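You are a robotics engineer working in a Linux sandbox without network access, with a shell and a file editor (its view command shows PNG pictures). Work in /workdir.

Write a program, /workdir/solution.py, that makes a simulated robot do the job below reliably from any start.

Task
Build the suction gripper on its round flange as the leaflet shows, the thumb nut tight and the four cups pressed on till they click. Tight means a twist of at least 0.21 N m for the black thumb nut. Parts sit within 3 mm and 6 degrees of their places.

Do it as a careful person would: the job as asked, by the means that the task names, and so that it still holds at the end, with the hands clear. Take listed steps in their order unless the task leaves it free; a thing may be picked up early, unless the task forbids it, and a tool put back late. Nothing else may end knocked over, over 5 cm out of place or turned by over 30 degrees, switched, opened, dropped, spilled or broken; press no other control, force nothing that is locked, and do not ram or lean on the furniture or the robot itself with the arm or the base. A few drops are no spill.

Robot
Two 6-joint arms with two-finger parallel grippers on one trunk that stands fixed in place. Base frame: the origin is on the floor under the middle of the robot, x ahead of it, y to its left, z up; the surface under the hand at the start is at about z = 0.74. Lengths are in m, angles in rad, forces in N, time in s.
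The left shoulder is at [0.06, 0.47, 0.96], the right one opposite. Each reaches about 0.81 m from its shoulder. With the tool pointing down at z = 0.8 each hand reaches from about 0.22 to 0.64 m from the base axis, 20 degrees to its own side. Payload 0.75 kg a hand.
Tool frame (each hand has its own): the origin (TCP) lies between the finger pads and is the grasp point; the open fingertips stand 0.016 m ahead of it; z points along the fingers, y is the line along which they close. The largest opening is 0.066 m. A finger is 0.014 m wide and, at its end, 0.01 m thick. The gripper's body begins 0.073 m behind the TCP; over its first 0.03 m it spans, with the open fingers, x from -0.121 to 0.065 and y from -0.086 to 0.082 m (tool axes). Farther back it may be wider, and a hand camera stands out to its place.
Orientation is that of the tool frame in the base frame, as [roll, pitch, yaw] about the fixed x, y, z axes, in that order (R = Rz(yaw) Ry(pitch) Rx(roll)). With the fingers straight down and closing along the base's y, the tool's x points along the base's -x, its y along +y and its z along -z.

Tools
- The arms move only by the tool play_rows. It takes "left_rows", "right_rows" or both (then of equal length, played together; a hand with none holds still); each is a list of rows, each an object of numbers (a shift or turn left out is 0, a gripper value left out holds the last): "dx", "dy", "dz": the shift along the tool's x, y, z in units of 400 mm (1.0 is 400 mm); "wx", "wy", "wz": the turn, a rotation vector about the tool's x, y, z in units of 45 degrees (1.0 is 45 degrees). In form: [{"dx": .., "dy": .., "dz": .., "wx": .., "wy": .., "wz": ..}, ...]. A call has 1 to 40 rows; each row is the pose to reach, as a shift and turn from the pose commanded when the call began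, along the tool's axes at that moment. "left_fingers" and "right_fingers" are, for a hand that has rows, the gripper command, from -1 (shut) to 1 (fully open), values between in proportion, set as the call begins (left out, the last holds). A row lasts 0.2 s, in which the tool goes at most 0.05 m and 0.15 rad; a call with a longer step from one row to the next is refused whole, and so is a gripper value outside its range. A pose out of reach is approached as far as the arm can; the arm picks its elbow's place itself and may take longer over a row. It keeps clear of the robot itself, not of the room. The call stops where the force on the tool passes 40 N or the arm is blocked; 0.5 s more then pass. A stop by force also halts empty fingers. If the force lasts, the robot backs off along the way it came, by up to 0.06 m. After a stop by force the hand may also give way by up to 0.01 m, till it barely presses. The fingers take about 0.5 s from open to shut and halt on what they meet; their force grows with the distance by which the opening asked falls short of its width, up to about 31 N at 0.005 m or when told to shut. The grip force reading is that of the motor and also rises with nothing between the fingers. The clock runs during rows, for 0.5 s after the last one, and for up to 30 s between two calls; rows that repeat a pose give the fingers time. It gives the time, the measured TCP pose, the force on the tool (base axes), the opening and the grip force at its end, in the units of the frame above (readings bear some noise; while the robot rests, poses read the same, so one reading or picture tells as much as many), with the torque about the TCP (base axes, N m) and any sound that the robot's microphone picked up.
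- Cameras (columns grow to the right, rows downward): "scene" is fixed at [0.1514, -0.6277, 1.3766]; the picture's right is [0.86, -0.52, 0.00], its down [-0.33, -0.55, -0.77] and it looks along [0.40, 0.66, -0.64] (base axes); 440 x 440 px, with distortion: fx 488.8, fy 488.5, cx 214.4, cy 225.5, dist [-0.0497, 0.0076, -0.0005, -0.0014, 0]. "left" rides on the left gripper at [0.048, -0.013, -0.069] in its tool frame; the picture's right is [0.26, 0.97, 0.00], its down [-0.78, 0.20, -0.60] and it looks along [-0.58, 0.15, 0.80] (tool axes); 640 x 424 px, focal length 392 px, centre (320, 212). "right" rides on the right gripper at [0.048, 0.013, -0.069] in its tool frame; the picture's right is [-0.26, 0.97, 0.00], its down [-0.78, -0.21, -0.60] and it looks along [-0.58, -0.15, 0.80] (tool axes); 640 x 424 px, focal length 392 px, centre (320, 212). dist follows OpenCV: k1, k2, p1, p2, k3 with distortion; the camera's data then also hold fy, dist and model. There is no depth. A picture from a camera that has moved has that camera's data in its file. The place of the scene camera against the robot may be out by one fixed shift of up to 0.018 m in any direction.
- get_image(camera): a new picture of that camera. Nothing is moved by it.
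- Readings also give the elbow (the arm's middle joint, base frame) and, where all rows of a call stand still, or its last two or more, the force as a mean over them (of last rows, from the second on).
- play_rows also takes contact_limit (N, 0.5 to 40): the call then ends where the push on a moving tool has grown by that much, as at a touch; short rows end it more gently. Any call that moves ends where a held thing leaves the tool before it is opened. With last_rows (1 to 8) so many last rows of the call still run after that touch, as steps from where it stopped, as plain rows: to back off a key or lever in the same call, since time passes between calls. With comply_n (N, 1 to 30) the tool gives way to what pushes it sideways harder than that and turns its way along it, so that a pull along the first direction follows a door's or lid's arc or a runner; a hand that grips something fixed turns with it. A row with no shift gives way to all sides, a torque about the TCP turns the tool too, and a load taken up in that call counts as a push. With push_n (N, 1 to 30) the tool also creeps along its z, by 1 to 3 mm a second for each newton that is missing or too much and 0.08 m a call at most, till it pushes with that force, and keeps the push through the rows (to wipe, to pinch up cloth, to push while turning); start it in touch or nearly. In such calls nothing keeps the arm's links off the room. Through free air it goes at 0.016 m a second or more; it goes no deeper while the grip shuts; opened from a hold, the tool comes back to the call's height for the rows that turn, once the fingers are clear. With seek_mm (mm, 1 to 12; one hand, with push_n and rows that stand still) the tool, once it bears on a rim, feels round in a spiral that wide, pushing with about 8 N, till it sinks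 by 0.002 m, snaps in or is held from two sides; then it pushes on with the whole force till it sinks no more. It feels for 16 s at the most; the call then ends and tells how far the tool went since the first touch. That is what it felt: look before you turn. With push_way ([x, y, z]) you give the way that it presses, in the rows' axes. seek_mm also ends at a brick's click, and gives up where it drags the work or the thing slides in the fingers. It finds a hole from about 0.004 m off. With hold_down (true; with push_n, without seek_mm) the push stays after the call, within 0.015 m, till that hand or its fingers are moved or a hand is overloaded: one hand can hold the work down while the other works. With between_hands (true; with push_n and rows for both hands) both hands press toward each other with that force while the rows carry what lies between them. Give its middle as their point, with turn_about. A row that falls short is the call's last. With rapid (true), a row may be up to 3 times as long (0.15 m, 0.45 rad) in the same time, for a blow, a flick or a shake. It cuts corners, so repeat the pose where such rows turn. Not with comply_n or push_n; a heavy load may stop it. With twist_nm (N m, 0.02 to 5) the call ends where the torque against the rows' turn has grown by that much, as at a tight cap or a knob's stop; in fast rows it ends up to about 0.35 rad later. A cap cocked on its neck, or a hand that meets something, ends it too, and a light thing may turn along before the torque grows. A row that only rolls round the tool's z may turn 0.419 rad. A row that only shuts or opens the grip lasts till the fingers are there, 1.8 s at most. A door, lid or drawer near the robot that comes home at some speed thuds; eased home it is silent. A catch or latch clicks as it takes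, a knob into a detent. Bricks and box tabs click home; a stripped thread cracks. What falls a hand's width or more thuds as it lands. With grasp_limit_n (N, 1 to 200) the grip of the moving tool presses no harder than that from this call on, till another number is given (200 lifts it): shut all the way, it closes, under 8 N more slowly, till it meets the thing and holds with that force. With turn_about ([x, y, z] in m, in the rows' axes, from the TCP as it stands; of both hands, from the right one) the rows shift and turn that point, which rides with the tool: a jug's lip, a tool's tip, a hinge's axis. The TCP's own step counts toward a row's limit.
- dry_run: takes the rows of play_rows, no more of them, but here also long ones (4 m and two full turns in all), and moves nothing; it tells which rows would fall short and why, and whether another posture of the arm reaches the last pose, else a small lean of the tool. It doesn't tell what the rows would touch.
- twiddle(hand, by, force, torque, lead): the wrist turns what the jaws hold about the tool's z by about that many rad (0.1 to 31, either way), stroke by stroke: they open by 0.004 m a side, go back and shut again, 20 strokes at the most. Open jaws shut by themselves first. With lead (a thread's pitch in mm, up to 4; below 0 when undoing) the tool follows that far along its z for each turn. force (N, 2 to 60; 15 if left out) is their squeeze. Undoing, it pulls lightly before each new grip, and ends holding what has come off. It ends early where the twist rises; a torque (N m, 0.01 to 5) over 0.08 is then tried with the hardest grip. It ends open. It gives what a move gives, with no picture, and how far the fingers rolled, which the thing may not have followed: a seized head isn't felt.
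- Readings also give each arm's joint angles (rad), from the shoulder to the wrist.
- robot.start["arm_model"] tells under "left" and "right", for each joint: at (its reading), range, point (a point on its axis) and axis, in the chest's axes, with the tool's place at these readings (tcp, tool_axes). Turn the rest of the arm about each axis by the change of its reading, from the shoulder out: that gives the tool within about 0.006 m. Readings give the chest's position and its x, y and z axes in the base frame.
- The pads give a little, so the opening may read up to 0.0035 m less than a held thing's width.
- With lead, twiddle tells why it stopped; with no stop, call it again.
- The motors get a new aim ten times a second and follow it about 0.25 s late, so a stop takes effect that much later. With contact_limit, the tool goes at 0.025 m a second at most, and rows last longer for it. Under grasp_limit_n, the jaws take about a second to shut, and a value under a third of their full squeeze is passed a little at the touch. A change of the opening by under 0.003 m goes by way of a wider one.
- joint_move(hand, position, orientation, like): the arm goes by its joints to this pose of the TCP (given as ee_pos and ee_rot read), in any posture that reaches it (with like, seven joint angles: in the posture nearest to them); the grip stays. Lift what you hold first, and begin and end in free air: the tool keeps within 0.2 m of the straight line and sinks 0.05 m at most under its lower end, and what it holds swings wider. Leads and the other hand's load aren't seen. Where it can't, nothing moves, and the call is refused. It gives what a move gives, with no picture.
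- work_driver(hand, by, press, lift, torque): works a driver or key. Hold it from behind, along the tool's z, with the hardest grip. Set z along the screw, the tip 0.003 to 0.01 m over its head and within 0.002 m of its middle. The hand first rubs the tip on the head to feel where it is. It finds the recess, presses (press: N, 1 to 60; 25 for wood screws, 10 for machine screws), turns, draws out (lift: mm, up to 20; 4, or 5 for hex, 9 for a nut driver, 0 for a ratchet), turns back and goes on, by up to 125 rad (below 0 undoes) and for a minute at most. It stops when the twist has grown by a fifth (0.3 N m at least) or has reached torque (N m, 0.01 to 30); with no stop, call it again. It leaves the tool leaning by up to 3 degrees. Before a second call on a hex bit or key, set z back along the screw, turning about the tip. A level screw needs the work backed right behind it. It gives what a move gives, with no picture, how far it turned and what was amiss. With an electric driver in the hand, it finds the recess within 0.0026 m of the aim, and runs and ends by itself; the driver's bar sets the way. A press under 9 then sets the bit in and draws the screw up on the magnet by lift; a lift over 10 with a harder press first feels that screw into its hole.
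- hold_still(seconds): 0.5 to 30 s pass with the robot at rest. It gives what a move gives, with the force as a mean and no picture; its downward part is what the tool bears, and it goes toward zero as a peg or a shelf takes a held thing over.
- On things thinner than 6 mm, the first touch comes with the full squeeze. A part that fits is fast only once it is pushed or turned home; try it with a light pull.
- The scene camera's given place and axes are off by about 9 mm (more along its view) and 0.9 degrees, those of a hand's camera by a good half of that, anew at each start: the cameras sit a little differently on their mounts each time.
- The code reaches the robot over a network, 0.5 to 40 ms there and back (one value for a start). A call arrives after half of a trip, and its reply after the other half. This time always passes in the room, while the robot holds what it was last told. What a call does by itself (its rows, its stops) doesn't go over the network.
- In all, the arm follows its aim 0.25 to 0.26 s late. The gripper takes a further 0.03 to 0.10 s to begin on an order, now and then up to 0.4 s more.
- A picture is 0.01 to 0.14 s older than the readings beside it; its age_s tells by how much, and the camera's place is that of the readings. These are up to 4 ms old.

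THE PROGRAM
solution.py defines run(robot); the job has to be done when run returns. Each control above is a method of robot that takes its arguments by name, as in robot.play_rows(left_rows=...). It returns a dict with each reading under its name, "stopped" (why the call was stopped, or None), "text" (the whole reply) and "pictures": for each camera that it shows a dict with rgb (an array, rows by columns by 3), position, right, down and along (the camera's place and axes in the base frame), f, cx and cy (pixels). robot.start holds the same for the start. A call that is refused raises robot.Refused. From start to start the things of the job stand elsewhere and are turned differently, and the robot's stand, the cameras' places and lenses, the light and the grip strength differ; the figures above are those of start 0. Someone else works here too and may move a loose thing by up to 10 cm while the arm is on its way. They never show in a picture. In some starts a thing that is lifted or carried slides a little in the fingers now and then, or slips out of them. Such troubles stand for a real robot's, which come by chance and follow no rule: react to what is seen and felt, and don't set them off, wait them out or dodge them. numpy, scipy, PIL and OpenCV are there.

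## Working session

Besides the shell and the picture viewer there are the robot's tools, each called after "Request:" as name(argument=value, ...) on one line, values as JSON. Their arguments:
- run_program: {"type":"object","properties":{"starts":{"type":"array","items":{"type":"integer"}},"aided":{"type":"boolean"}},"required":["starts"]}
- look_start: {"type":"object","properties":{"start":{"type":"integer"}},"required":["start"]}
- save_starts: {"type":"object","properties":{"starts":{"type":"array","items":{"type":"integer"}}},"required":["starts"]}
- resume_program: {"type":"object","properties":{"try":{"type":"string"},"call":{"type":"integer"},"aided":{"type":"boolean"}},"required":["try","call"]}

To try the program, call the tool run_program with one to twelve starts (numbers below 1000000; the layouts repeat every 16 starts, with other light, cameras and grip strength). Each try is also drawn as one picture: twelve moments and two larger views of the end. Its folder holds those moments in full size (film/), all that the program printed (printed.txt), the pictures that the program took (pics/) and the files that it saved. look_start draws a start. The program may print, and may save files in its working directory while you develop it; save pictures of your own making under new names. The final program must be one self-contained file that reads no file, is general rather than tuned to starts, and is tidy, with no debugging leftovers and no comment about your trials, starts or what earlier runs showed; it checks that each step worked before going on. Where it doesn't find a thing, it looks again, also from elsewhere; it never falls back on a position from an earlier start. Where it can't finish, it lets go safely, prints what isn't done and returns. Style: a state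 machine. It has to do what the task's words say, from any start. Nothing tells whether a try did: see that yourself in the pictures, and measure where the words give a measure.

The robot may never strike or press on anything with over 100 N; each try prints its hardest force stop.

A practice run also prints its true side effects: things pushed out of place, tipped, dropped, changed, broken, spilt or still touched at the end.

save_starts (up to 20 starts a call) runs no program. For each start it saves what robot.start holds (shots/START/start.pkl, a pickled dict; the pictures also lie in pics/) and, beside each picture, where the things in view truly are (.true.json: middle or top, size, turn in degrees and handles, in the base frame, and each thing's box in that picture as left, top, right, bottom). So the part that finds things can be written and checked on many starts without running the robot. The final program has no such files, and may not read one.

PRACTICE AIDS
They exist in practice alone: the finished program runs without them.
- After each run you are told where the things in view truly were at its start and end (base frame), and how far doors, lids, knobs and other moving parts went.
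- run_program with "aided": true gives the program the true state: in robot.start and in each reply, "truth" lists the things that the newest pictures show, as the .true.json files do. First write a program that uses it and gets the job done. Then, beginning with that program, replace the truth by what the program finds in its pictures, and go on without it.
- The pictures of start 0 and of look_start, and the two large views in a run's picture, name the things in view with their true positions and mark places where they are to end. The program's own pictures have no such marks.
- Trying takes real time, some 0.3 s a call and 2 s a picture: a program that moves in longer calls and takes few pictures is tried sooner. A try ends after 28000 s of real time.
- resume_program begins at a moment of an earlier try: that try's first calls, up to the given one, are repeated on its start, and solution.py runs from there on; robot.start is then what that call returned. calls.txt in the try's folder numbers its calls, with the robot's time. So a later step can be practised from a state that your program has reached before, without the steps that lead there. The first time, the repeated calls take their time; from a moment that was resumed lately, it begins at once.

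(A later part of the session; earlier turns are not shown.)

```bash
cd /workdir; cat src/c_view.py src/f_arm.py
```

```text
# ---------------------------------------------------------------- pictures and edge fitting


TABLE = 740.0
CELL = 2.0      # the chart is a picture of the table from above, with columns along x and rows along y
CHART_FROM, CHART_SIZE = np.array([120.0, -620.0]), (370, 620)


@dataclass
class Match:
    """Model points, the picture edges found for them, and those edges' normals."""
    points: np.ndarray
    found: np.ndarray
    normals: np.ndarray
    tried: int


class View:
    """One picture of a hand camera, with the joint readings at which it was taken."""

    def __init__(self, picture, side, joints, opening):
        self.side, self.joints, self.opening = side, joints, opening
        self.rgb = np.ascontiguousarray(picture["rgb"])
        self.f = picture["f"]
        self.centre = np.array([picture["cx"], picture["cy"]]) - 0.5
        self.size = np.array(self.rgb.shape[1::-1])
        self.camera = np.eye(4)
        self.tool = np.eye(4)
        self.blind = np.zeros(self.rgb.shape[:2], bool)
        self.slip = np.zeros(6)     # what the camera's pose differs by from the arm's model
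        self.white = np.ones(3)     # what the camera reads for a grey as light as the mat
        self.smooth = cv2.GaussianBlur(np.sqrt(self.rgb.astype(np.float32) + 8) * 22, (0, 0), 0.7)
        self._flow, self._colours = {}, {}

    def cover_fingers(self):
        cover = np.zeros(self.blind.shape, np.uint8)
        for corners in both_fingers(FINGER, self.opening):
            hull = cv2.convexHull(np.rint(self.project(apply(self.tool, corners))).astype(np.int32))
            cv2.fillConvexPoly(cover, hull, 1)
        self.blind = cv2.dilate(cover, np.ones((7, 7), np.uint8)) > 0

    def mat_white(self):
        """The white balance that the green mat gives, if enough of it is in view."""
        r, g, b = np.moveaxis(self.rgb[::6, ::6].astype(float), 2, 0)
        mat = (g > 1.1 * r) & (g > 1.02 * b) & (g > 50)
        return np.median(np.c_[r[mat], g[mat], b[mat]], 0) / (0.81, 1, 0.85) if mat.mean() > 0.08 else None

    def coloured(self, name):
        if not self._colours:
            r, g, b = np.moveaxis(cv2.GaussianBlur(self.rgb, (0, 0), 1.0) / self.white.astype(np.float32), 2, 0)
            grey = (np.abs(r - g) < 0.1 * g + 0.02) & (np.abs(b - g) < 0.13 * g + 0.02)
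            self._colours = {
                "mat": (g > 1.11 * r) & (g > 1.05 * b),
                "orange": (r > 1.24 * g) & (b < (0.4 + 0.12 * g) * g) & (r > 0.4),
                "red": (r > 1.75 * g) & (b > 0.6 * g) & (r > 0.35),
                "blue": (b > 1.3 * g) & (b > 1.7 * r) & (b > 0.25),
                "wood": (r > 1.1 * g) & (r < 1.7 * g) & (b > 0.47 * g) & (b < 0.85 * g),
                "black": grey & (g < 0.72),
                "metal": grey & (g > 0.5)}
        return self._colours[name] & ~self.blind

    def tint(self, colour):
        """2 on or next to that colour, 0 behind the fingers, 1 elsewhere."""
        if ("tint", colour) not in self._colours:
            grown = cv2.dilate(self.coloured(colour).astype(np.uint8), np.ones((7, 7), np.uint8))
            self._colours["tint", colour] = (grown + 1) * ~self.blind
        return self._colours["tint", colour]

    @property
    def eye(self):
        return self.camera[:3, 3]

    def pixels(self, local):
        return self.centre + self.f * local[..., :2] / np.maximum(local[..., 2:], 1.0)

    def project(self, points):
        return self.pixels(apply(inv(self.camera), points))

    def rays(self, uv):
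        uv = np.asarray(uv, float)
        return np.concatenate([(uv - self.centre) / self.f, np.ones_like(uv[..., :1])], -1) @ self.camera[:3, :3].T

    def on_level(self, uv, z):
        """Where the rays through the pixels meet the level z."""
        d = self.rays(uv)
        return self.eye + d * (z - self.eye[2]) / np.minimum(d[..., 2:], -1e-3)

    def at(self, image, uv):
        ij = np.minimum(np.maximum(uv + 0.5, 0), self.size - 1).astype(int)
        return image[ij[..., 1], ij[..., 0]]

    def shows(self, uv, margin=3):
        """Which pixels are in the picture and not behind a finger."""
        return ((uv > margin) & (uv < self.size - 1 - margin)).all(-1) & ~self.at(self.blind, uv)

    def flow(self, blur):
        """Edge directions as complex numbers of twice the angle; their size is 1 on clear edges."""
        if blur not in self._flow:
            gx = cv2.Sobel(self.smooth, cv2.CV_32F, 1, 0) / 8
            gy = cv2.Sobel(self.smooth, cv2.CV_32F, 0, 1) / 8
            xx, xy, yy = (cv2.GaussianBlur(a.sum(2), (0, 0), blur) for a in (gx * gx, gx * gy, gy * gy))
            self._flow[blur] = ((xx - yy + 2j * xy) / (xx + yy + 16 / blur) * ~self.blind).astype(np.complex64)
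        return self._flow[blur]

    def trace(self, edges, T):
        """Pixels and picture normals of edge points that are given in the frame T."""
        local = inv(self.camera) @ T
        uv = self.pixels(apply(local, edges[:, :3]))
        along = unit(self.pixels(apply(local, edges[:, :3] + 0.1 * edges[:, 3:])) - uv)
        return uv, along[:, ::-1] * (-1, 1)

    def facing(self, thing, others=()):
        """The edge points of the thing that neither it nor the others hide."""
        eye = apply(inv(thing.pose), self.eye)
        edges = thing.shape.contours(eye)
        edges = edges[~thing.shape.hides(edges[:, :3], eye)]
        for other in self.in_front(thing, others):
            into = inv(other.pose)
            edges = edges[~other.shape.hides(apply(into @ thing.pose, edges[:, :3]), apply(into, self.eye))]
        return edges[apply(inv(self.camera) @ thing.pose, edges[:, :3])[:, 2] > 30]

    def in_front(self, thing, others):
        """Those of the others that may hide some of the thing."""
        things = [thing] + [other for other in others if other is not thing]
        rays = np.array([t.middle for t in things]) - self.eye
        spread = np.array([t.shape.size for t in things]) / norm(rays, axis=1)
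        overlap = norm(unit(rays) - unit(rays[0]), axis=1) < 1.1 * (spread + spread[0])
        return [other for other, near in zip(things[1:], overlap[1:]) if near]

    def match(self, edges, T, reach):
        """Looks across each edge, up to reach pixels, for the nearest clear step in colour."""
        uv, normals = self.trace(edges, T)
        seen = self.shows(uv)
        edges, uv, normals = edges[seen], uv[seen], normals[seen]
        if not len(uv):
            return Match(edges[:, :3], uv, normals, 0)
        steps = np.arange(-reach - 1, reach + 1.01, 0.5)
        grid = (uv[:, None] + normals[:, None] * steps[:, None]).astype(np.float32)
        along = (normals[:, None, ::-1] * (-1, 1)).astype(np.float32)
        profile = sum(cv2.remap(self.smooth, grid + k * along, None, cv2.INTER_LINEAR,
                                borderMode=cv2.BORDER_REPLICATE) for k in (-1, 0, 1)) / 3
        slope, steps = norm(profile[:, 2:] - profile[:, :-2], axis=2), steps[1:-1]
        peak = slope[:, 1:-1] * ((slope[:, 1:-1] >= slope[:, 2:]) & (slope[:, 1:-1] >= slope[:, :-2]))
        best = (np.minimum(peak, 25 + 0.1 * peak) * np.exp(-1.4 * (steps[1:-1] / reach) ** 2)).argmax(1)
        k = np.arange(len(best))
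        a, b, c = slope[k, best], slope[k, best + 1], slope[k, best + 2]
        offset = steps[best + 1] + 0.5 * np.clip(0.5 * (a - c) / (a - 2 * b + c - 1e-9), -0.5, 0.5)
        found = uv + normals * offset[:, None]
        good = (peak[k, best] > 4.5) & self.shows(found)
        return Match(edges[good, :3], found[good], normals[good], len(uv))

    def misfit(self, match, T):
        """The pixel errors of a match, and their derivatives by a nudge of T."""
        arms = match.points @ T[:3, :3].T
        local = apply(inv(self.camera), arms + T[:3, 3])
        errors = ((self.pixels(local) - match.found) * match.normals).sum(1)
        depth = local[:, 2:]
        slope = self.f / depth * np.c_[match.normals, -(match.normals * local[:, :2]).sum(1, keepdims=True) / depth]
        slope = slope @ self.camera[:3, :3].T
        return errors, np.c_[slope, np.cross(arms, slope)]

    def equations(self, match, T, scale):
        """Robust normal equations of a match for a nudge of T."""
        errors, J = self.misfit(match, T)
        weights = 1 / (1 + (errors / scale) ** 2) / (1 + scale ** 2)
        return J.T @ (J * weights[:, None]), J.T @ (weights * errors)

    def best_shift(self, edges, T, reach):
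        """The score and the pixel shift at which the edges best line up with the picture."""
        uv, normals = self.trace(edges, T)
        near = (np.abs(uv - self.centre) < self.size / 2 + reach / 2).all(1)
        if near.sum() < 8:
            return 0.0, np.zeros(2)
        every = 1 + near.sum() // 250
        uv, normals = uv[near][::every], normals[near][::every]
        stride = 1 if reach <= 12 else 2
        steps = np.arange(-reach, reach + 1, stride)
        pad = 2 * reach + 2
        flow = np.pad(self.flow(float(stride)), pad)
        ij = np.rint(uv).astype(int) + pad
        turn = ((normals[:, 0] - 1j * normals[:, 1]) ** 2).astype(np.complex64)
        scores = np.einsum("k,kij->ij", turn, flow[ij[:, 1, None, None] + steps[:, None],
                                                   ij[:, 0, None, None] + steps]).real
        scores *= 1 - 0.08 * (steps[:, None] ** 2 + steps ** 2) / reach ** 2
        i, j = np.unravel_index(scores.argmax(), scores.shape)
        return float(scores[i, j]) * every, np.array([steps[j], steps[i]], float)

    def support(self, thing, others, offsets, blur):
        """For each offset of the thing: how many of its edge points the picture bears out, and how many it shows."""
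        edges = self.facing(thing, others)
        if not len(edges):
            return np.zeros((2, len(offsets)))
        edges = edges[::1 + len(edges) * len(offsets) // 12000]
        normals = self.trace(edges, thing.pose)[1]
        points = apply(inv(self.camera) @ thing.pose, edges[:, :3]).T.astype(np.float32)
        x, y, z = points[:, None] + (offsets @ self.camera[:3, :3]).T.astype(np.float32)[:, :, None]
        z = np.maximum(z, 1) / np.float32(self.f)
        u, v = x / z + np.float32(self.centre[0]), y / z + np.float32(self.centre[1])
        flow = cv2.remap(self.flow(blur).view(np.float32).reshape(*self.blind.shape, 2), u, v, cv2.INTER_NEAREST)
        tint = cv2.remap(self.tint(KINDS[thing.kind].colour), u, v, cv2.INTER_NEAREST)
        weights = np.array([0, KINDS[thing.kind].off_colour, 1], np.float32)[tint]
        turn = (normals[:, 0] + 1j * normals[:, 1]) ** 2
        return ((flow[..., 0] * weights) @ turn.real + (flow[..., 1] * weights) @ turn.imag), (tint > 0).sum(1)

    def sees(self, thing):
        local = apply(inv(self.camera) @ thing.pose, thing.shape.skin[::5])
        return bool((self.shows(self.pixels(local)) & (local[:, 2] > 30) & (local[:, 2] < 520)).any())

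    def silhouettes(self, things, margin):
        cover = np.zeros(self.blind.shape, np.uint8)
        for thing in filter(self.sees, things):
            for skin in thing.shape.skins:
                uv = np.clip(self.project(apply(thing.pose, skin)), -3000, 3000)
                cv2.fillConvexPoly(cover, cv2.convexHull(np.rint(uv).astype(np.int32)), 1)
        return cv2.dilate(cover, np.ones((2 * margin + 1,) * 2, np.uint8)) > 0

    def from_above(self, image, z):
        """The image laid out on the chart of the table, as if all in it were at the level z."""
        to_camera = inv(self.camera)[:3] @ np.array([[CELL, 0, CHART_FROM[0]], [0, CELL, CHART_FROM[1]],
                                                     [0, 0, z], [0, 0, 1]])
        lens = np.array([[self.f, 0, self.centre[0]], [0, self.f, self.centre[1]], [0, 0, 1]])
        a, b, c = to_camera[2].astype(np.float32)
        depth = a * np.arange(CHART_SIZE[0], dtype=np.float32) + b * np.arange(CHART_SIZE[1], dtype=np.float32)[:, None] + c
        laid = cv2.warpPerspective(image.astype(np.float32), lens @ to_camera, CHART_SIZE,
                                   flags=cv2.INTER_LINEAR | cv2.WARP_INVERSE_MAP)
        return laid * (np.maximum(np.minimum(2.6 - depth / 200, 1), 0) * (depth > 30))[..., None]

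    def blobs(self, kind):
        """Middle pixels of the patches in full view that have the colour and size of that kind of thing."""
        looks = KINDS[kind]
        count, labels, stats, middles = cv2.connectedComponentsWithStats(self.coloured(looks.colour).astype(np.uint8))
        for k in np.flatnonzero(stats[1:, 4] > 20) + 1:
            a, b, c = self.on_level(middles[k] + [(0, 0), (1, 0), (0, 1)], TABLE + looks.level)
            if 0.6 < stats[k, 4] * norm(np.cross(b - a, c - a)) / looks.area < 1.7 and norm(a - self.eye) < 450:
                patch = (labels == k).astype(np.uint8)
                rim = np.argwhere(cv2.dilate(patch, np.ones((9, 9), np.uint8)) > patch)[:, ::-1]
                if self.shows(rim, 0).all() and self.at(self.coloured("mat"), rim).mean() > 0.25:
                    yield middles[k]

# ---------------------------------------------------------------- arms

# Spread of an arm's errors: base shift, base tilt, joint zeros, camera shift, camera turn.
ERROR_SPREAD = np.r_[6, 5, 2, np.radians([0.35, 0.35, 1.2, 0.15, 0.15, 3.5, 2.5, 1.5]),
                     7, 5, 7, np.radians([0.6, 0.6, 0.7])]
# How far each joint's aim has to lead it when it turns back, stands and turns on; and the misses not worth a move.
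LEADS = np.array([[-3.3, -36, -12, -3, -4.5, -3.3], [0, -12, -3, 0, 0, 0], [3.3, -2, 3, 3, 4, 3.3]]) / 1000
NEAR_ENOUGH = np.array([1.2, 1.5, 1.5, 1, 1, 3]) / 1000
WIDEST = 66.0
PRESSING = 8.0      # an upward force beyond this is not the joints' friction


class Arm:
    """One arm, moved in true coordinates by way of its calibration."""

    def __init__(self, robot, side):
        self.robot, self.side = robot, side
        self.reply = robot.start
        self.errors = np.zeros(len(ERROR_SPREAD))
        self.expected = self.errors.copy()              # what is known of them before any part is seen
        self.certainty = np.diag(ERROR_SPREAD ** -2)
        self.white = np.full(3, 130.0)
        self.aim = self.joints      # the joint angles last commanded, as far as they are known
        picture = robot.start["pictures"][side]
        u, _, v = np.linalg.svd(np.c_[picture["right"], picture["down"], picture["along"]])
        self.given_mount = inv(read_pose(robot.start, side)) @ pose(u @ v, np.array(picture["position"]) * 1000)

    # calibration

    def base(self, errors):
        R, shoulder = rot(np.r_[errors[3:5], 0]), SHOULDER[self.side]
        return pose(R, shoulder + errors[:3] - R @ shoulder)

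    def tool_at(self, joints, errors=None):
        errors = self.errors if errors is None else errors
        return self.base(errors) @ forward(self.side, joints + errors[5:11])

    def mount(self, errors=None):
        return nudged(self.given_mount, (self.errors if errors is None else errors)[11:])

    def sensitivity(self, joints):
        """How the camera's pose changes with each of the errors."""
        camera, steps = self.tool_at(joints) @ self.mount(), ERROR_SPREAD * 1e-3
        return np.array([gap(camera, self.tool_at(joints, e) @ self.mount(e))
                         for e in self.errors + np.diag(steps)]).T / steps

    def joints_for(self, T):
        return inverse(self.side, inv(self.base(self.errors)) @ T) - self.errors[5:11]

    def slack(self, T):
        """How far the pose keeps the joints from their limits and the arm from being straight."""
        q = self.joints_for(T)
        return min((q - JOINT_LOW).min(), (JOINT_HIGH - q).min(), q[2] - 0.3, q[4] - 0.15)

    def facing(self, p, lean=0.0, roll=0.0):
        """The pose at p that leans away from the shoulder; at roll 0 the camera is on the shoulder's side."""
        return pose(rot_z(heading(np.asarray(p) - SHOULDER[self.side])) @ rot_y(-lean) @ rot_z(roll) @ DOWN, p)

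    # readings

    @property
    def joints(self):
        return inverse(self.side, read_pose(self.reply, self.side))

    @property
    def tool(self):
        return self.tool_at(self.joints)

    @property
    def opening(self):
        return self.reply[self.side + "_gripper_width"] * 1000

    @property
    def force(self):
        return np.array(self.reply[self.side + "_ft_force"])

    @property
    def torque(self):
        return np.array(self.reply[self.side + "_wrist_torque"])

    # motion

    def play(self, path, opening=None, **options):
        """Plays joint aims as rows. Returns False if a touch or a limit ended them early."""
        options = dict(options)
        if opening is not None:
            options[self.side + "_fingers"] = float(np.clip(2 * opening / WIDEST - 1, -1, 1))
        path = self.fill(path)
        while len(path):
            start, rows = inv(forward(self.side, self.aim)), []
            for q in path[:40]:
                step = start @ forward(self.side, q)
                turn = rotvec(step[:3, :3])
                if rows and norm(turn) > 2.7:
                    break
                rows.append(dict(zip(("dx", "dy", "dz", "wx", "wy", "wz"),
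                                     np.r_[step[:3, 3] / 400, turn / deg(45)].tolist())))
            self.reply = self.robot.play_rows(**{self.side + "_rows": rows}, **options)
            if self.reply["stopped"] or "is now the measured" in self.reply["text"]:
                self.aim = self.joints
                return False
            self.aim, path = np.array(path[len(rows) - 1]), path[len(rows):]
        return True

    def fill(self, path):
        """The path with further aims put in wherever a step is too long for one row."""
        filled = [self.aim]
        for q in path:
            last = filled[-1]
            step = gap(forward(self.side, last), forward(self.side, q))
            count = math.ceil(max(norm(step[:3]) / 46, norm(step[3:]) / 0.14, 1))
            filled += [last + (q - last) * (k + 1) / count for k in range(count)]
        return filled[1:]

    def straight(self, start, end, pace=40.0):
        """Joint aims that take the TCP along a straight line, at most pace mm a row."""
        A, B = self.tool_at(start), self.tool_at(end)
        swing = rotvec(turn_onto(A[:3, 2], B[:3, 2]))
        turn = norm(swing) + abs(end[5] - start[5]) + abs(end[0] - start[0]) + abs(end[3] - start[3])
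        count = math.ceil(max(norm(B[:3, 3] - A[:3, 3]) / pace, turn / 0.13, 1))
        path = []
        for u in np.arange(1, count + 1) / count:
            q = self.joints_for(pose(rot(swing * u) @ A[:3, :3], A[:3, 3] + (B[:3, 3] - A[:3, 3]) * u))
            path.append(np.r_[q[:5], start[5] + (end[5] - start[5]) * u])
        return path

    def follow(self, path, **options):
        """Takes the joints along the path, leading each by as much as its friction holds it back."""
        at = self.joints
        aims = []
        for q in path:
            way = (np.sign(q - at) * (np.abs(q - at) > NEAR_ENOUGH)).astype(int)
            at = np.where(way, q, at)
            aims.append(at + LEADS[way + 1, range(6)])
        if not self.play(aims + aims[-1:], **options) or self.force[2] > PRESSING:
            return False
        miss = self.joints - at     # it tells that the commanded pose is not quite where it was thought to be
        self.aim = self.aim + 0.6 * np.clip(miss, -0.03, 0.03) * ((way != 0) | (np.abs(miss) > 0.003))
        return True

    def move(self, *poses, pace=40.0, **options):
        path = [self.joints]
        for T in poses:
            path += self.straight(path[-1], self.joints_for(T), pace)
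        return self.follow(path[1:], **options)

    def jump(self, T):
        """Goes to a pose in free air by the joints; after that the commanded pose is known exactly."""
        self.aim = self.joints_for(T)
        T = forward(self.side, self.aim)
        angles = [math.atan2(T[2, 1], T[2, 2]), -math.asin(T[2, 0]), math.atan2(T[1, 0], T[0, 0])]
        self.reply = self.robot.joint_move(hand=self.side, position=(T[:3, 3] / 1000).tolist(), orientation=angles,
                                           like=self.reply[self.side + "_joint angles"])

    def push(self, newtons, way=-UP, rows=5, **options):
        """Creeps that way till the tool pushes with that force."""
        self.play([self.aim] * rows, push_n=newtons, push_way=(way @ self.tool[:3, :3]).tolist(), **options)
        self.aim = self.joints

    def grip(self, opening, rows=4):
        """Eases off whatever the tool presses on and sets the fingers."""
        self.follow([self.joints])
        self.follow([self.joints] * rows, opening=opening)

    def settle(self, T, point=TIP, across=0.5, along=1.5, tries=6):
        """Brings a point of the tool to where the pose T has it. The wrist makes up for small misses of the arm."""
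        for _ in range(tries):
            miss = apply(self.tool, point) - apply(T, point)
            if norm(miss[:2]) < across and abs(miss[2]) < along and norm(gap(T, self.tool)[3:]) < 0.02:
                return True
            goal = self.joints_for(T)
            if norm(miss[:2]) < 2.5 and abs(miss[2]) < along and norm(gap(T, self.tool)[3:]) < 0.015:
                goal[:5] = self.joints[:5]
                slopes = np.array([apply(self.tool_at(goal + step), point) - apply(self.tool_at(goal), point)
                                   for step in np.eye(6)[3:5] * 1e-3]).T[:2] / 1e-3
                goal[3:5] -= np.linalg.solve(slopes, miss[:2])
            if not self.follow(self.straight(self.joints, goal)):
                break
        return False

    def look(self):
        return self.view(self.robot.get_image(camera=self.side)["pictures"][self.side])

    def view(self, picture):
        view = View(picture, self.side, self.joints, self.opening)
        white = view.mat_white()
        view.white = self.white = self.white if white is None else white
        self.place(view)
        return view

    def place(self, view):
        view.tool = self.tool_at(view.joints)
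        view.camera = view.tool @ self.mount()
        view.cover_fingers()
        view.camera = nudged(view.camera, view.slip)

    def find_mount(self, views):
        """Places the camera on the hand by the fully open fingers, which alone stay sharp in the mean picture."""
        mean = np.mean([view.rgb for view in views], 0).astype(np.uint8)
        view = View(dict(self.robot.start["pictures"][self.side], rgb=mean), self.side, self.joints, WIDEST)
        view.camera, tool = self.given_mount, np.eye(4)
        fingers = both_fingers(FINGER_EDGES, WIDEST)
        edges = np.vstack(fingers)
        uv, normals = view.trace(edges, tool)
        shifts = np.repeat([view.best_shift(finger, tool, 60)[1] for finger in fingers], len(FINGER_EDGES), 0)
        match = Match(edges[:, :3], uv + shifts, normals, len(edges))
        prior = np.diag(ERROR_SPREAD[11:] ** -2)
        for reach in (60, 60, 12, 8, 5, 3, 2, 2):
            if reach < 60:
                match = view.match(edges, tool, reach)
            H, b = view.equations(match, tool, reach / 4)
            A = -carry(view.eye, np.zeros(3))
            self.errors[11:] -= np.linalg.solve(A.T @ H @ A + prior, A.T @ b + prior @ self.errors[11:])
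            view.camera = self.mount()
        self.expected = self.errors.copy()
        self.certainty[11:, 11:] += A.T @ H @ A
```

```bash
cd /workdir; cat src/g_scene.py
```

```text
# ---------------------------------------------------------------- the things on the table

STANDING = np.array([20, 20, 0.3, 0.004, 0.004, 0.5])     # how far a fit may move a thing that stands on its level
LYING = np.array([20, 20, 1, 0.06, 0.06, 0.5])
ANY_WAY = np.array([20, 20, 10, 0.4, 0.4, 0.5])
VIEW_SPREAD = np.r_[0.3, 0.3, 0.3, np.full(3, deg(0.06))]
SHAPE_SPREAD = np.r_[0.15, 0.15, 0.15, 0.006, 0.006, 0.003]
SURE = 0.42     # the support that a thing needs to count as found
STILL_THERE = 0.3       # and to count as seen again where it was
SLAB_EDGE, SLAB_HEIGHT = 196.0, 96.0    # of the robot's stand


def grid(reach, step):
    steps = np.arange(-(reach // step), reach // step + 1) * step
    return np.array([(x, y, 0.0) for x in steps for y in steps if math.hypot(x, y) <= reach * 1.1])


def softened(H, b, spread):
    """Normal equations, weakened by an error of that spread which all their data share."""
    K = np.linalg.inv(np.eye(len(b)) + H * spread ** 2)
    return K @ H, K @ b


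def support(thing, views, others, offsets=np.zeros((1, 3)), blur=0.7):
    """For each offset of the thing, how well the views bear it out; 1 at the most."""
    total = np.zeros((2, len(offsets)))
    for view in views:
        for member in thing.group:
            total += view.support(member, others, offsets, blur)
    return total[0] / (total[1] + 12)


def fit(thing, views, others, spread, reaches=(7, 5, 3, 2, 2), axes=np.eye(3), start=None):
    """Moves the thing till its edges lie on those of the pictures. The spread about the start is in those axes."""
    start, axes = thing.pose if start is None else start, np.kron(np.eye(2), axes)
    for reach in reaches:
        H = axes @ np.diag(spread ** -2.0) @ axes.T
        b = H @ gap(start, thing.pose)
        for view in views:
            for member in thing.group:
                match = view.match(view.facing(member, others), member.pose, reach)
                dH, db = softened(*view.equations(match, member.pose, reach / 4), SHAPE_SPREAD * 2)
                A = carry(thing.pose[:3, 3], member.pose[:3, 3])
                H, b = H + A.T @ dH @ A, b + A.T @ db
        thing.put(nudged(thing.pose, -np.linalg.solve(H, b)))


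def snap_to(thing, views, others, offsets, turns):
    """Puts the thing at the best of these offsets and turns; the smaller ones win a near tie."""
    start, best = thing.pose, (-1.0, thing.pose)
    for turn in turns:
        thing.put(nudged(start, np.r_[0, 0, 0, turn]))
        scores = support(thing, views, others, offsets, 2.0) * (1 - 0.3 * norm(turn))
        scores *= 1 - 0.15 * np.minimum(norm(offsets, axis=1) / 12, 1)
        best = max(best, (scores.max(), shifted(thing.pose, offsets[scores.argmax()])), key=lambda pair: pair[0])
    thing.put(best[1])


def attitudes(kind, tips):
    """The rotations worth trying for a thing that is tipped by one of these angles."""
    shape = SHAPES[kind]
    for tip in tips:
        if shape.period:
            step = 7.0 / shape.radius if tip == 0 else deg(15)
            leans = [np.eye(3)] if tip == 0 else [rot_x(deg(tip)), rot_y(deg(tip))]
            turns = np.arange(0, shape.period if tip in (0, 180) else 2 * math.pi, step)
        else:
            leans = [rot_x(deg(tip))]
            turns = [0.0] if tip in (0, 180) else np.arange(0, 2 * math.pi, deg(20))
        yield from (rot_z(turn) @ lean for turn in turns for lean in leans)


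def resting(kind, R, xy, level):
    """The pose with this rotation whose middle is over xy and whose lowest point is on the level."""
    shape = SHAPES[kind]
    return pose(R, np.r_[xy - (R @ shape.middle)[:2], level - (shape.skin @ R[2]).min()])


class Scene:
    """What is known of the table: the things on it, where it is free, and the arms' errors."""

    def __init__(self, arms):
        self.arms = arms
        self.things = []
        self.open = np.ones(CHART_SIZE[::-1], bool)     # the cells of the chart where parts can be
        self.heights = np.zeros(CHART_SIZE[::-1])       # of what stands around the work place

    def all(self, kind):
        return [thing for thing in self.things if thing.kind == kind]

    def floor(self, points):
        """The height of the table under the points, or of the board where that lies."""
        levels = np.full(len(points), TABLE)
        for board in self.all("board"):
            levels += 8 * (board.distance(points * (1, 1, 0) + UP * (TABLE + 4)) < 0.5)
        return levels

    def level(self, xy):
        return self.floor(np.r_[xy, 0][None])[0]

    def room(self, points, ignored=()):
        """How far the points keep from the things and from what stands around; the floor doesn't count."""
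        cells = np.clip(np.rint((points[:, :2] - CHART_FROM) / CELL), 0, np.array(CHART_SIZE) - 1).astype(int)
        heights = self.heights[cells[:, 1], cells[:, 0]]
        best = np.min((points[:, 2] - TABLE - heights)[heights > 0] / 2, initial=40.0)
        for thing in self.things:
            near = norm(points - thing.middle, axis=1) < thing.shape.size + best
            if near.any() and thing not in ignored:
                best = min(best, thing.distance(points[near], thing.kind == "board").min())
        return best

    def study(self, views):
        """Calibrates the arms and finds the things, from the views of a first look round."""
        for arm in self.arms.values():
            arm.find_mount([view for view in views if view.side == arm.side])
        self.align_roughly(views)
        self.map_table(views)
        for kind in ("board", "flange", "frame", "gasket", "cup"):
            self.search(kind, views, rough=True)
        self.calibrate(views)
        self.things = []
        self.map_table(views)
        for kind in KINDS:
            self.search(kind, views)
        self.calibrate(views, (3, 2, 2))
        self.map_heights(views)

    # calibration

    def adjust(self, H, b):
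        """Adds what is known of the arms beforehand to the normal equations, solves them and corrects the arms."""
        spans = {side: slice(17 * k, 17 * k + 17) for k, side in enumerate(self.arms)}
        for side, arm in self.arms.items():
            H[spans[side], spans[side]] += arm.certainty
            b[spans[side]] += arm.certainty @ (arm.errors - arm.expected)
        step = -np.linalg.solve(H, b)
        for side, arm in self.arms.items():
            arm.errors = arm.errors + step[spans[side]]
        return step[34:]

    def camera_slopes(self, view, size):
        J, first = np.zeros((6, size)), 17 * list(self.arms).index(view.side)
        J[:, first:first + 17] = self.arms[view.side].sensitivity(view.joints)
        return J

    def place(self, views):
        for view in views:
            self.arms[view.side].place(view)

    def align_roughly(self, views):
        """Corrects the arms till like patches of colour in different views fall on the same spots."""
        self.place(views)
        blobs = [(view, kind, uv) for view in views for kind in KINDS if kind != "board" for uv in view.blobs(kind)]
        pairs = [(i, j) for i, a in enumerate(blobs) for j, b in enumerate(blobs[:i])
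                 if a[1] == b[1] and a[0] is not b[0]]
        for scale in (40, 30, 20, 14, 10, 7, 5, 4):
            slopes = {view: self.camera_slopes(view, 34) for view in views}
            spots, Js = [], []
            for view, kind, uv in blobs:
                spots.append(view.on_level(uv, TABLE + KINDS[kind].level))
                ray = spots[-1] - view.eye
                Js.append(np.c_[np.eye(2), -ray[:2] / ray[2]] @ carry(view.eye, spots[-1])[:3] @ slopes[view])
            H, b = np.zeros((34, 34)), np.zeros(34)
            for i, j in pairs:
                error, J = (spots[i] - spots[j])[:2], Js[i] - Js[j]
                weight = 1 / (1 + error @ error / scale ** 2) ** 2 / (scale * 2 * KINDS[blobs[i][1]].count)
                H, b = H + weight * J.T @ J, b + weight * J.T @ error
            self.adjust(H, b)
            self.place(views)

    def calibrate(self, views, reaches=(8, 6, 4, 3, 2)):
        """Fits the arms' errors, the things and the views together to the edges."""
        size = 34 + 6 * (len(self.things) + len(views))
        for reach in reaches:
            H, b = np.zeros((size, size)), np.zeros(size)
            spans = {item: slice(34 + 6 * k, 40 + 6 * k) for k, item in enumerate(self.things + views)}
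            for thing in self.things:
                H[spans[thing], spans[thing]] += np.diag((ANY_WAY if thing.tipped else STANDING) ** -2.0)
                if not thing.tipped:
                    error = np.r_[0, 0, thing.pose[2, 3] - self.level_of(thing), np.cross(UP, thing.pose[:3, 2])]
                    b[spans[thing]] += error / STANDING ** 2
            for view in views:
                H[spans[view], spans[view]] += np.diag(VIEW_SPREAD ** -2)
                b[spans[view]] += view.slip / VIEW_SPREAD ** 2
                camera = self.camera_slopes(view, size)
                camera[:, spans[view]] = np.eye(6)
                for thing in filter(view.sees, self.things):
                    match = view.match(view.facing(thing, self.things), thing.pose, reach)
                    dH, db = softened(*view.equations(match, thing.pose, reach / 4), SHAPE_SPREAD)
                    J = -carry(view.eye, thing.pose[:3, 3]) @ camera
                    J[:, spans[thing]] = np.eye(6)
                    H, b = H + J.T @ dH @ J, b + J.T @ db
            steps = self.adjust(H, b).reshape(-1, 6)
            for thing, step in zip(self.things, steps):
                thing.pose = nudged(thing.pose, step)
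            for view, step in zip(views, steps[len(self.things):]):
                view.slip = view.slip + step
            self.place(views)

    def level_of(self, thing):
        return TABLE if thing.kind == "board" else self.level(thing.pose[:2, 3])

    # finding

    def chart(self, views, colour, z, known=(), unseen=0.0):
        """For each cell, the share of the views that show the colour there, leaving out known things."""
        total = np.zeros(CHART_SIZE[::-1] + (2,), np.float32)
        for view in views:
            clear = ~view.blind & ~view.silhouettes(known, 3)
            total += view.from_above(np.dstack([clear & view.coloured(colour), clear]), z)
        return (total[..., 0] + 0.1 * unseen) / (total[..., 1] + 0.1)

    def map_table(self, views):
        """Wide stretches without any mat are the leaflet, the floor or someone else's place."""
        other = (self.chart(views, "mat", TABLE) < 0.25).astype(np.uint8)
        wide = cv2.morphologyEx(other, cv2.MORPH_OPEN, np.ones((71, 71), np.uint8))
        for _ in range(6):
            wide = cv2.dilate(wide, np.ones((5, 5), np.uint8)) & other
        self.open = cv2.dilate(wide, np.ones((5, 5), np.uint8)) == 0

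    def map_heights(self, views):
        """The leaflet rises from its front edge, and what isn't mat to the far sides is someone else's."""
        x, y = (CHART_FROM[k] + CELL * np.arange(CHART_SIZE[k]) for k in (0, 1))
        behind = np.maximum.accumulate(~self.open & (x > 540), axis=1)
        heights = np.minimum(np.cumsum(behind, axis=1) * CELL * math.tan(deg(60)), 280)
        strange = (self.chart(views, "mat", TABLE, self.things, 1.0) < 0.25) & (np.abs(y) > 450)[:, None]
        heights = np.maximum(heights, 70 * cv2.morphologyEx(strange.astype(np.uint8), cv2.MORPH_OPEN, np.ones((5, 5))))
        self.heights = cv2.dilate(heights, np.ones((5, 5)))
        self.heights[:, x < SLAB_EDGE] = SLAB_HEIGHT

    def track(self, thing, views, reach=12.0, turn=0.15):
        """Finds a thing again near where it was. Returns whether it is there."""
        start = thing.pose
        step = 5 / thing.shape.radius if thing.shape.period or thing.tipped else 1.0
        turns = UP * np.arange(-(turn // step), turn // step + 1)[:, None] * step
        snap_to(thing, views, self.things, grid(reach, 1.5 + reach / 50), turns)
        fit(thing, views, self.things, LYING if thing.tipped else STANDING)
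        if support(thing, views, self.things)[0] < STILL_THERE:
            thing.put(start)
            return False
        return True

    def spots(self, kind, views, most):
        """The likeliest places for a thing of that kind, by its colour."""
        looks = KINDS[kind]
        known = [thing for thing in self.things if thing.kind != "board" or kind == "rest"]
        radius = math.sqrt(looks.area / math.pi) / CELL
        likely = np.zeros(CHART_SIZE[::-1], np.float32)
        for level in (looks.level, looks.level + 8, 7) if kind == "pin" else (looks.level,):
            chart = self.chart(views, looks.colour, TABLE + level, known)
            patch = cv2.GaussianBlur(chart * self.open, (0, 0), 0.7 * radius)
            likely = np.maximum(likely, patch - cv2.GaussianBlur(chart, (0, 0), 1.6 * radius + 2))
        likely *= self.open & (np.abs(CHART_FROM[1] + CELL * np.arange(CHART_SIZE[1])) < 520)[:, None]
        found = []
        while len(found) < most and likely.max() > 0.04:
            found.append(cv2.minMaxLoc(likely)[3])
            cv2.circle(likely, found[-1], int(1.5 * radius + 2), 0, -1)
        return [CHART_FROM + CELL * np.array(cell) for cell in found]

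    def try_at(self, kind, xy, views, tips, blur=0.7):
        """The thing of that kind near xy that the views bear out best, and its support."""
        shape, level = SHAPES[kind], TABLE if kind == "board" else self.level(xy)
        offsets = grid(5 + shape.radius / 4, 1.5 + shape.radius / 40)
        guesses = [Thing(kind, resting(kind, R, xy, level), R[2, 2] < 1) for R in attitudes(kind, tips)]
        views = sorted((v for v in views if v.sees(guesses[0])), key=lambda v: norm(v.eye - guesses[0].middle))[:6]
        scores = [support(guess, views[:4], self.things, offsets, 2.0) for guess in guesses]
        best = (None, -1.0)
        for k in np.argsort([-score.max() for score in scores])[:2 if tips == (0,) else 5]:
            guess = guesses[k]
            guess.pose = shifted(guess.pose, offsets[scores[k].argmax()])
            fit(guess, views, self.things, ANY_WAY if guess.tipped else STANDING)
            best = max(best, (guess, support(guess, views, self.things, blur=blur)[0]), key=lambda pair: pair[1])
        return best

    def search(self, kind, views, rough=False):
        """Looks for the missing things of that kind, upright ones first, and adds those that it finds."""
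        looks = KINDS[kind]
        while len(self.all(kind)) < looks.count:
            before = len(self.things)
            spots = self.spots(kind, views, looks.count - len(self.all(kind)) + (0 if rough else 5))
            found = []
            for xy in spots:
                found.append(self.try_at(kind, xy, views, (0,), 2.0 if rough else 0.7))
                self.admit(*found[-1], 0.2 if rough else looks.clear)
                if len(self.all(kind)) == looks.count:
                    return
            if len(self.things) > before:
                continue
            for xy in spots[:3] if looks.tips and not rough else ():
                thing, score = self.try_at(kind, xy, views, looks.tips)
                found.append((thing, score - 0.12))
                if score > looks.clear + 0.12:
                    break
            if not found or not self.admit(*max(found, key=lambda pair: pair[1]), SURE):
                return

    def admit(self, thing, score, needed):
        """Adds the thing if it is borne out well enough and lies neither in another nor in the table."""
        crowds = any(other.distance(thing.middle[None])[0] < 1 for other in self.things if other.kind != "board")
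        if score < needed or crowds or thing.skin[:, 2].min() < TABLE - 3:
            return False
        self.things.append(thing)
        return True
```

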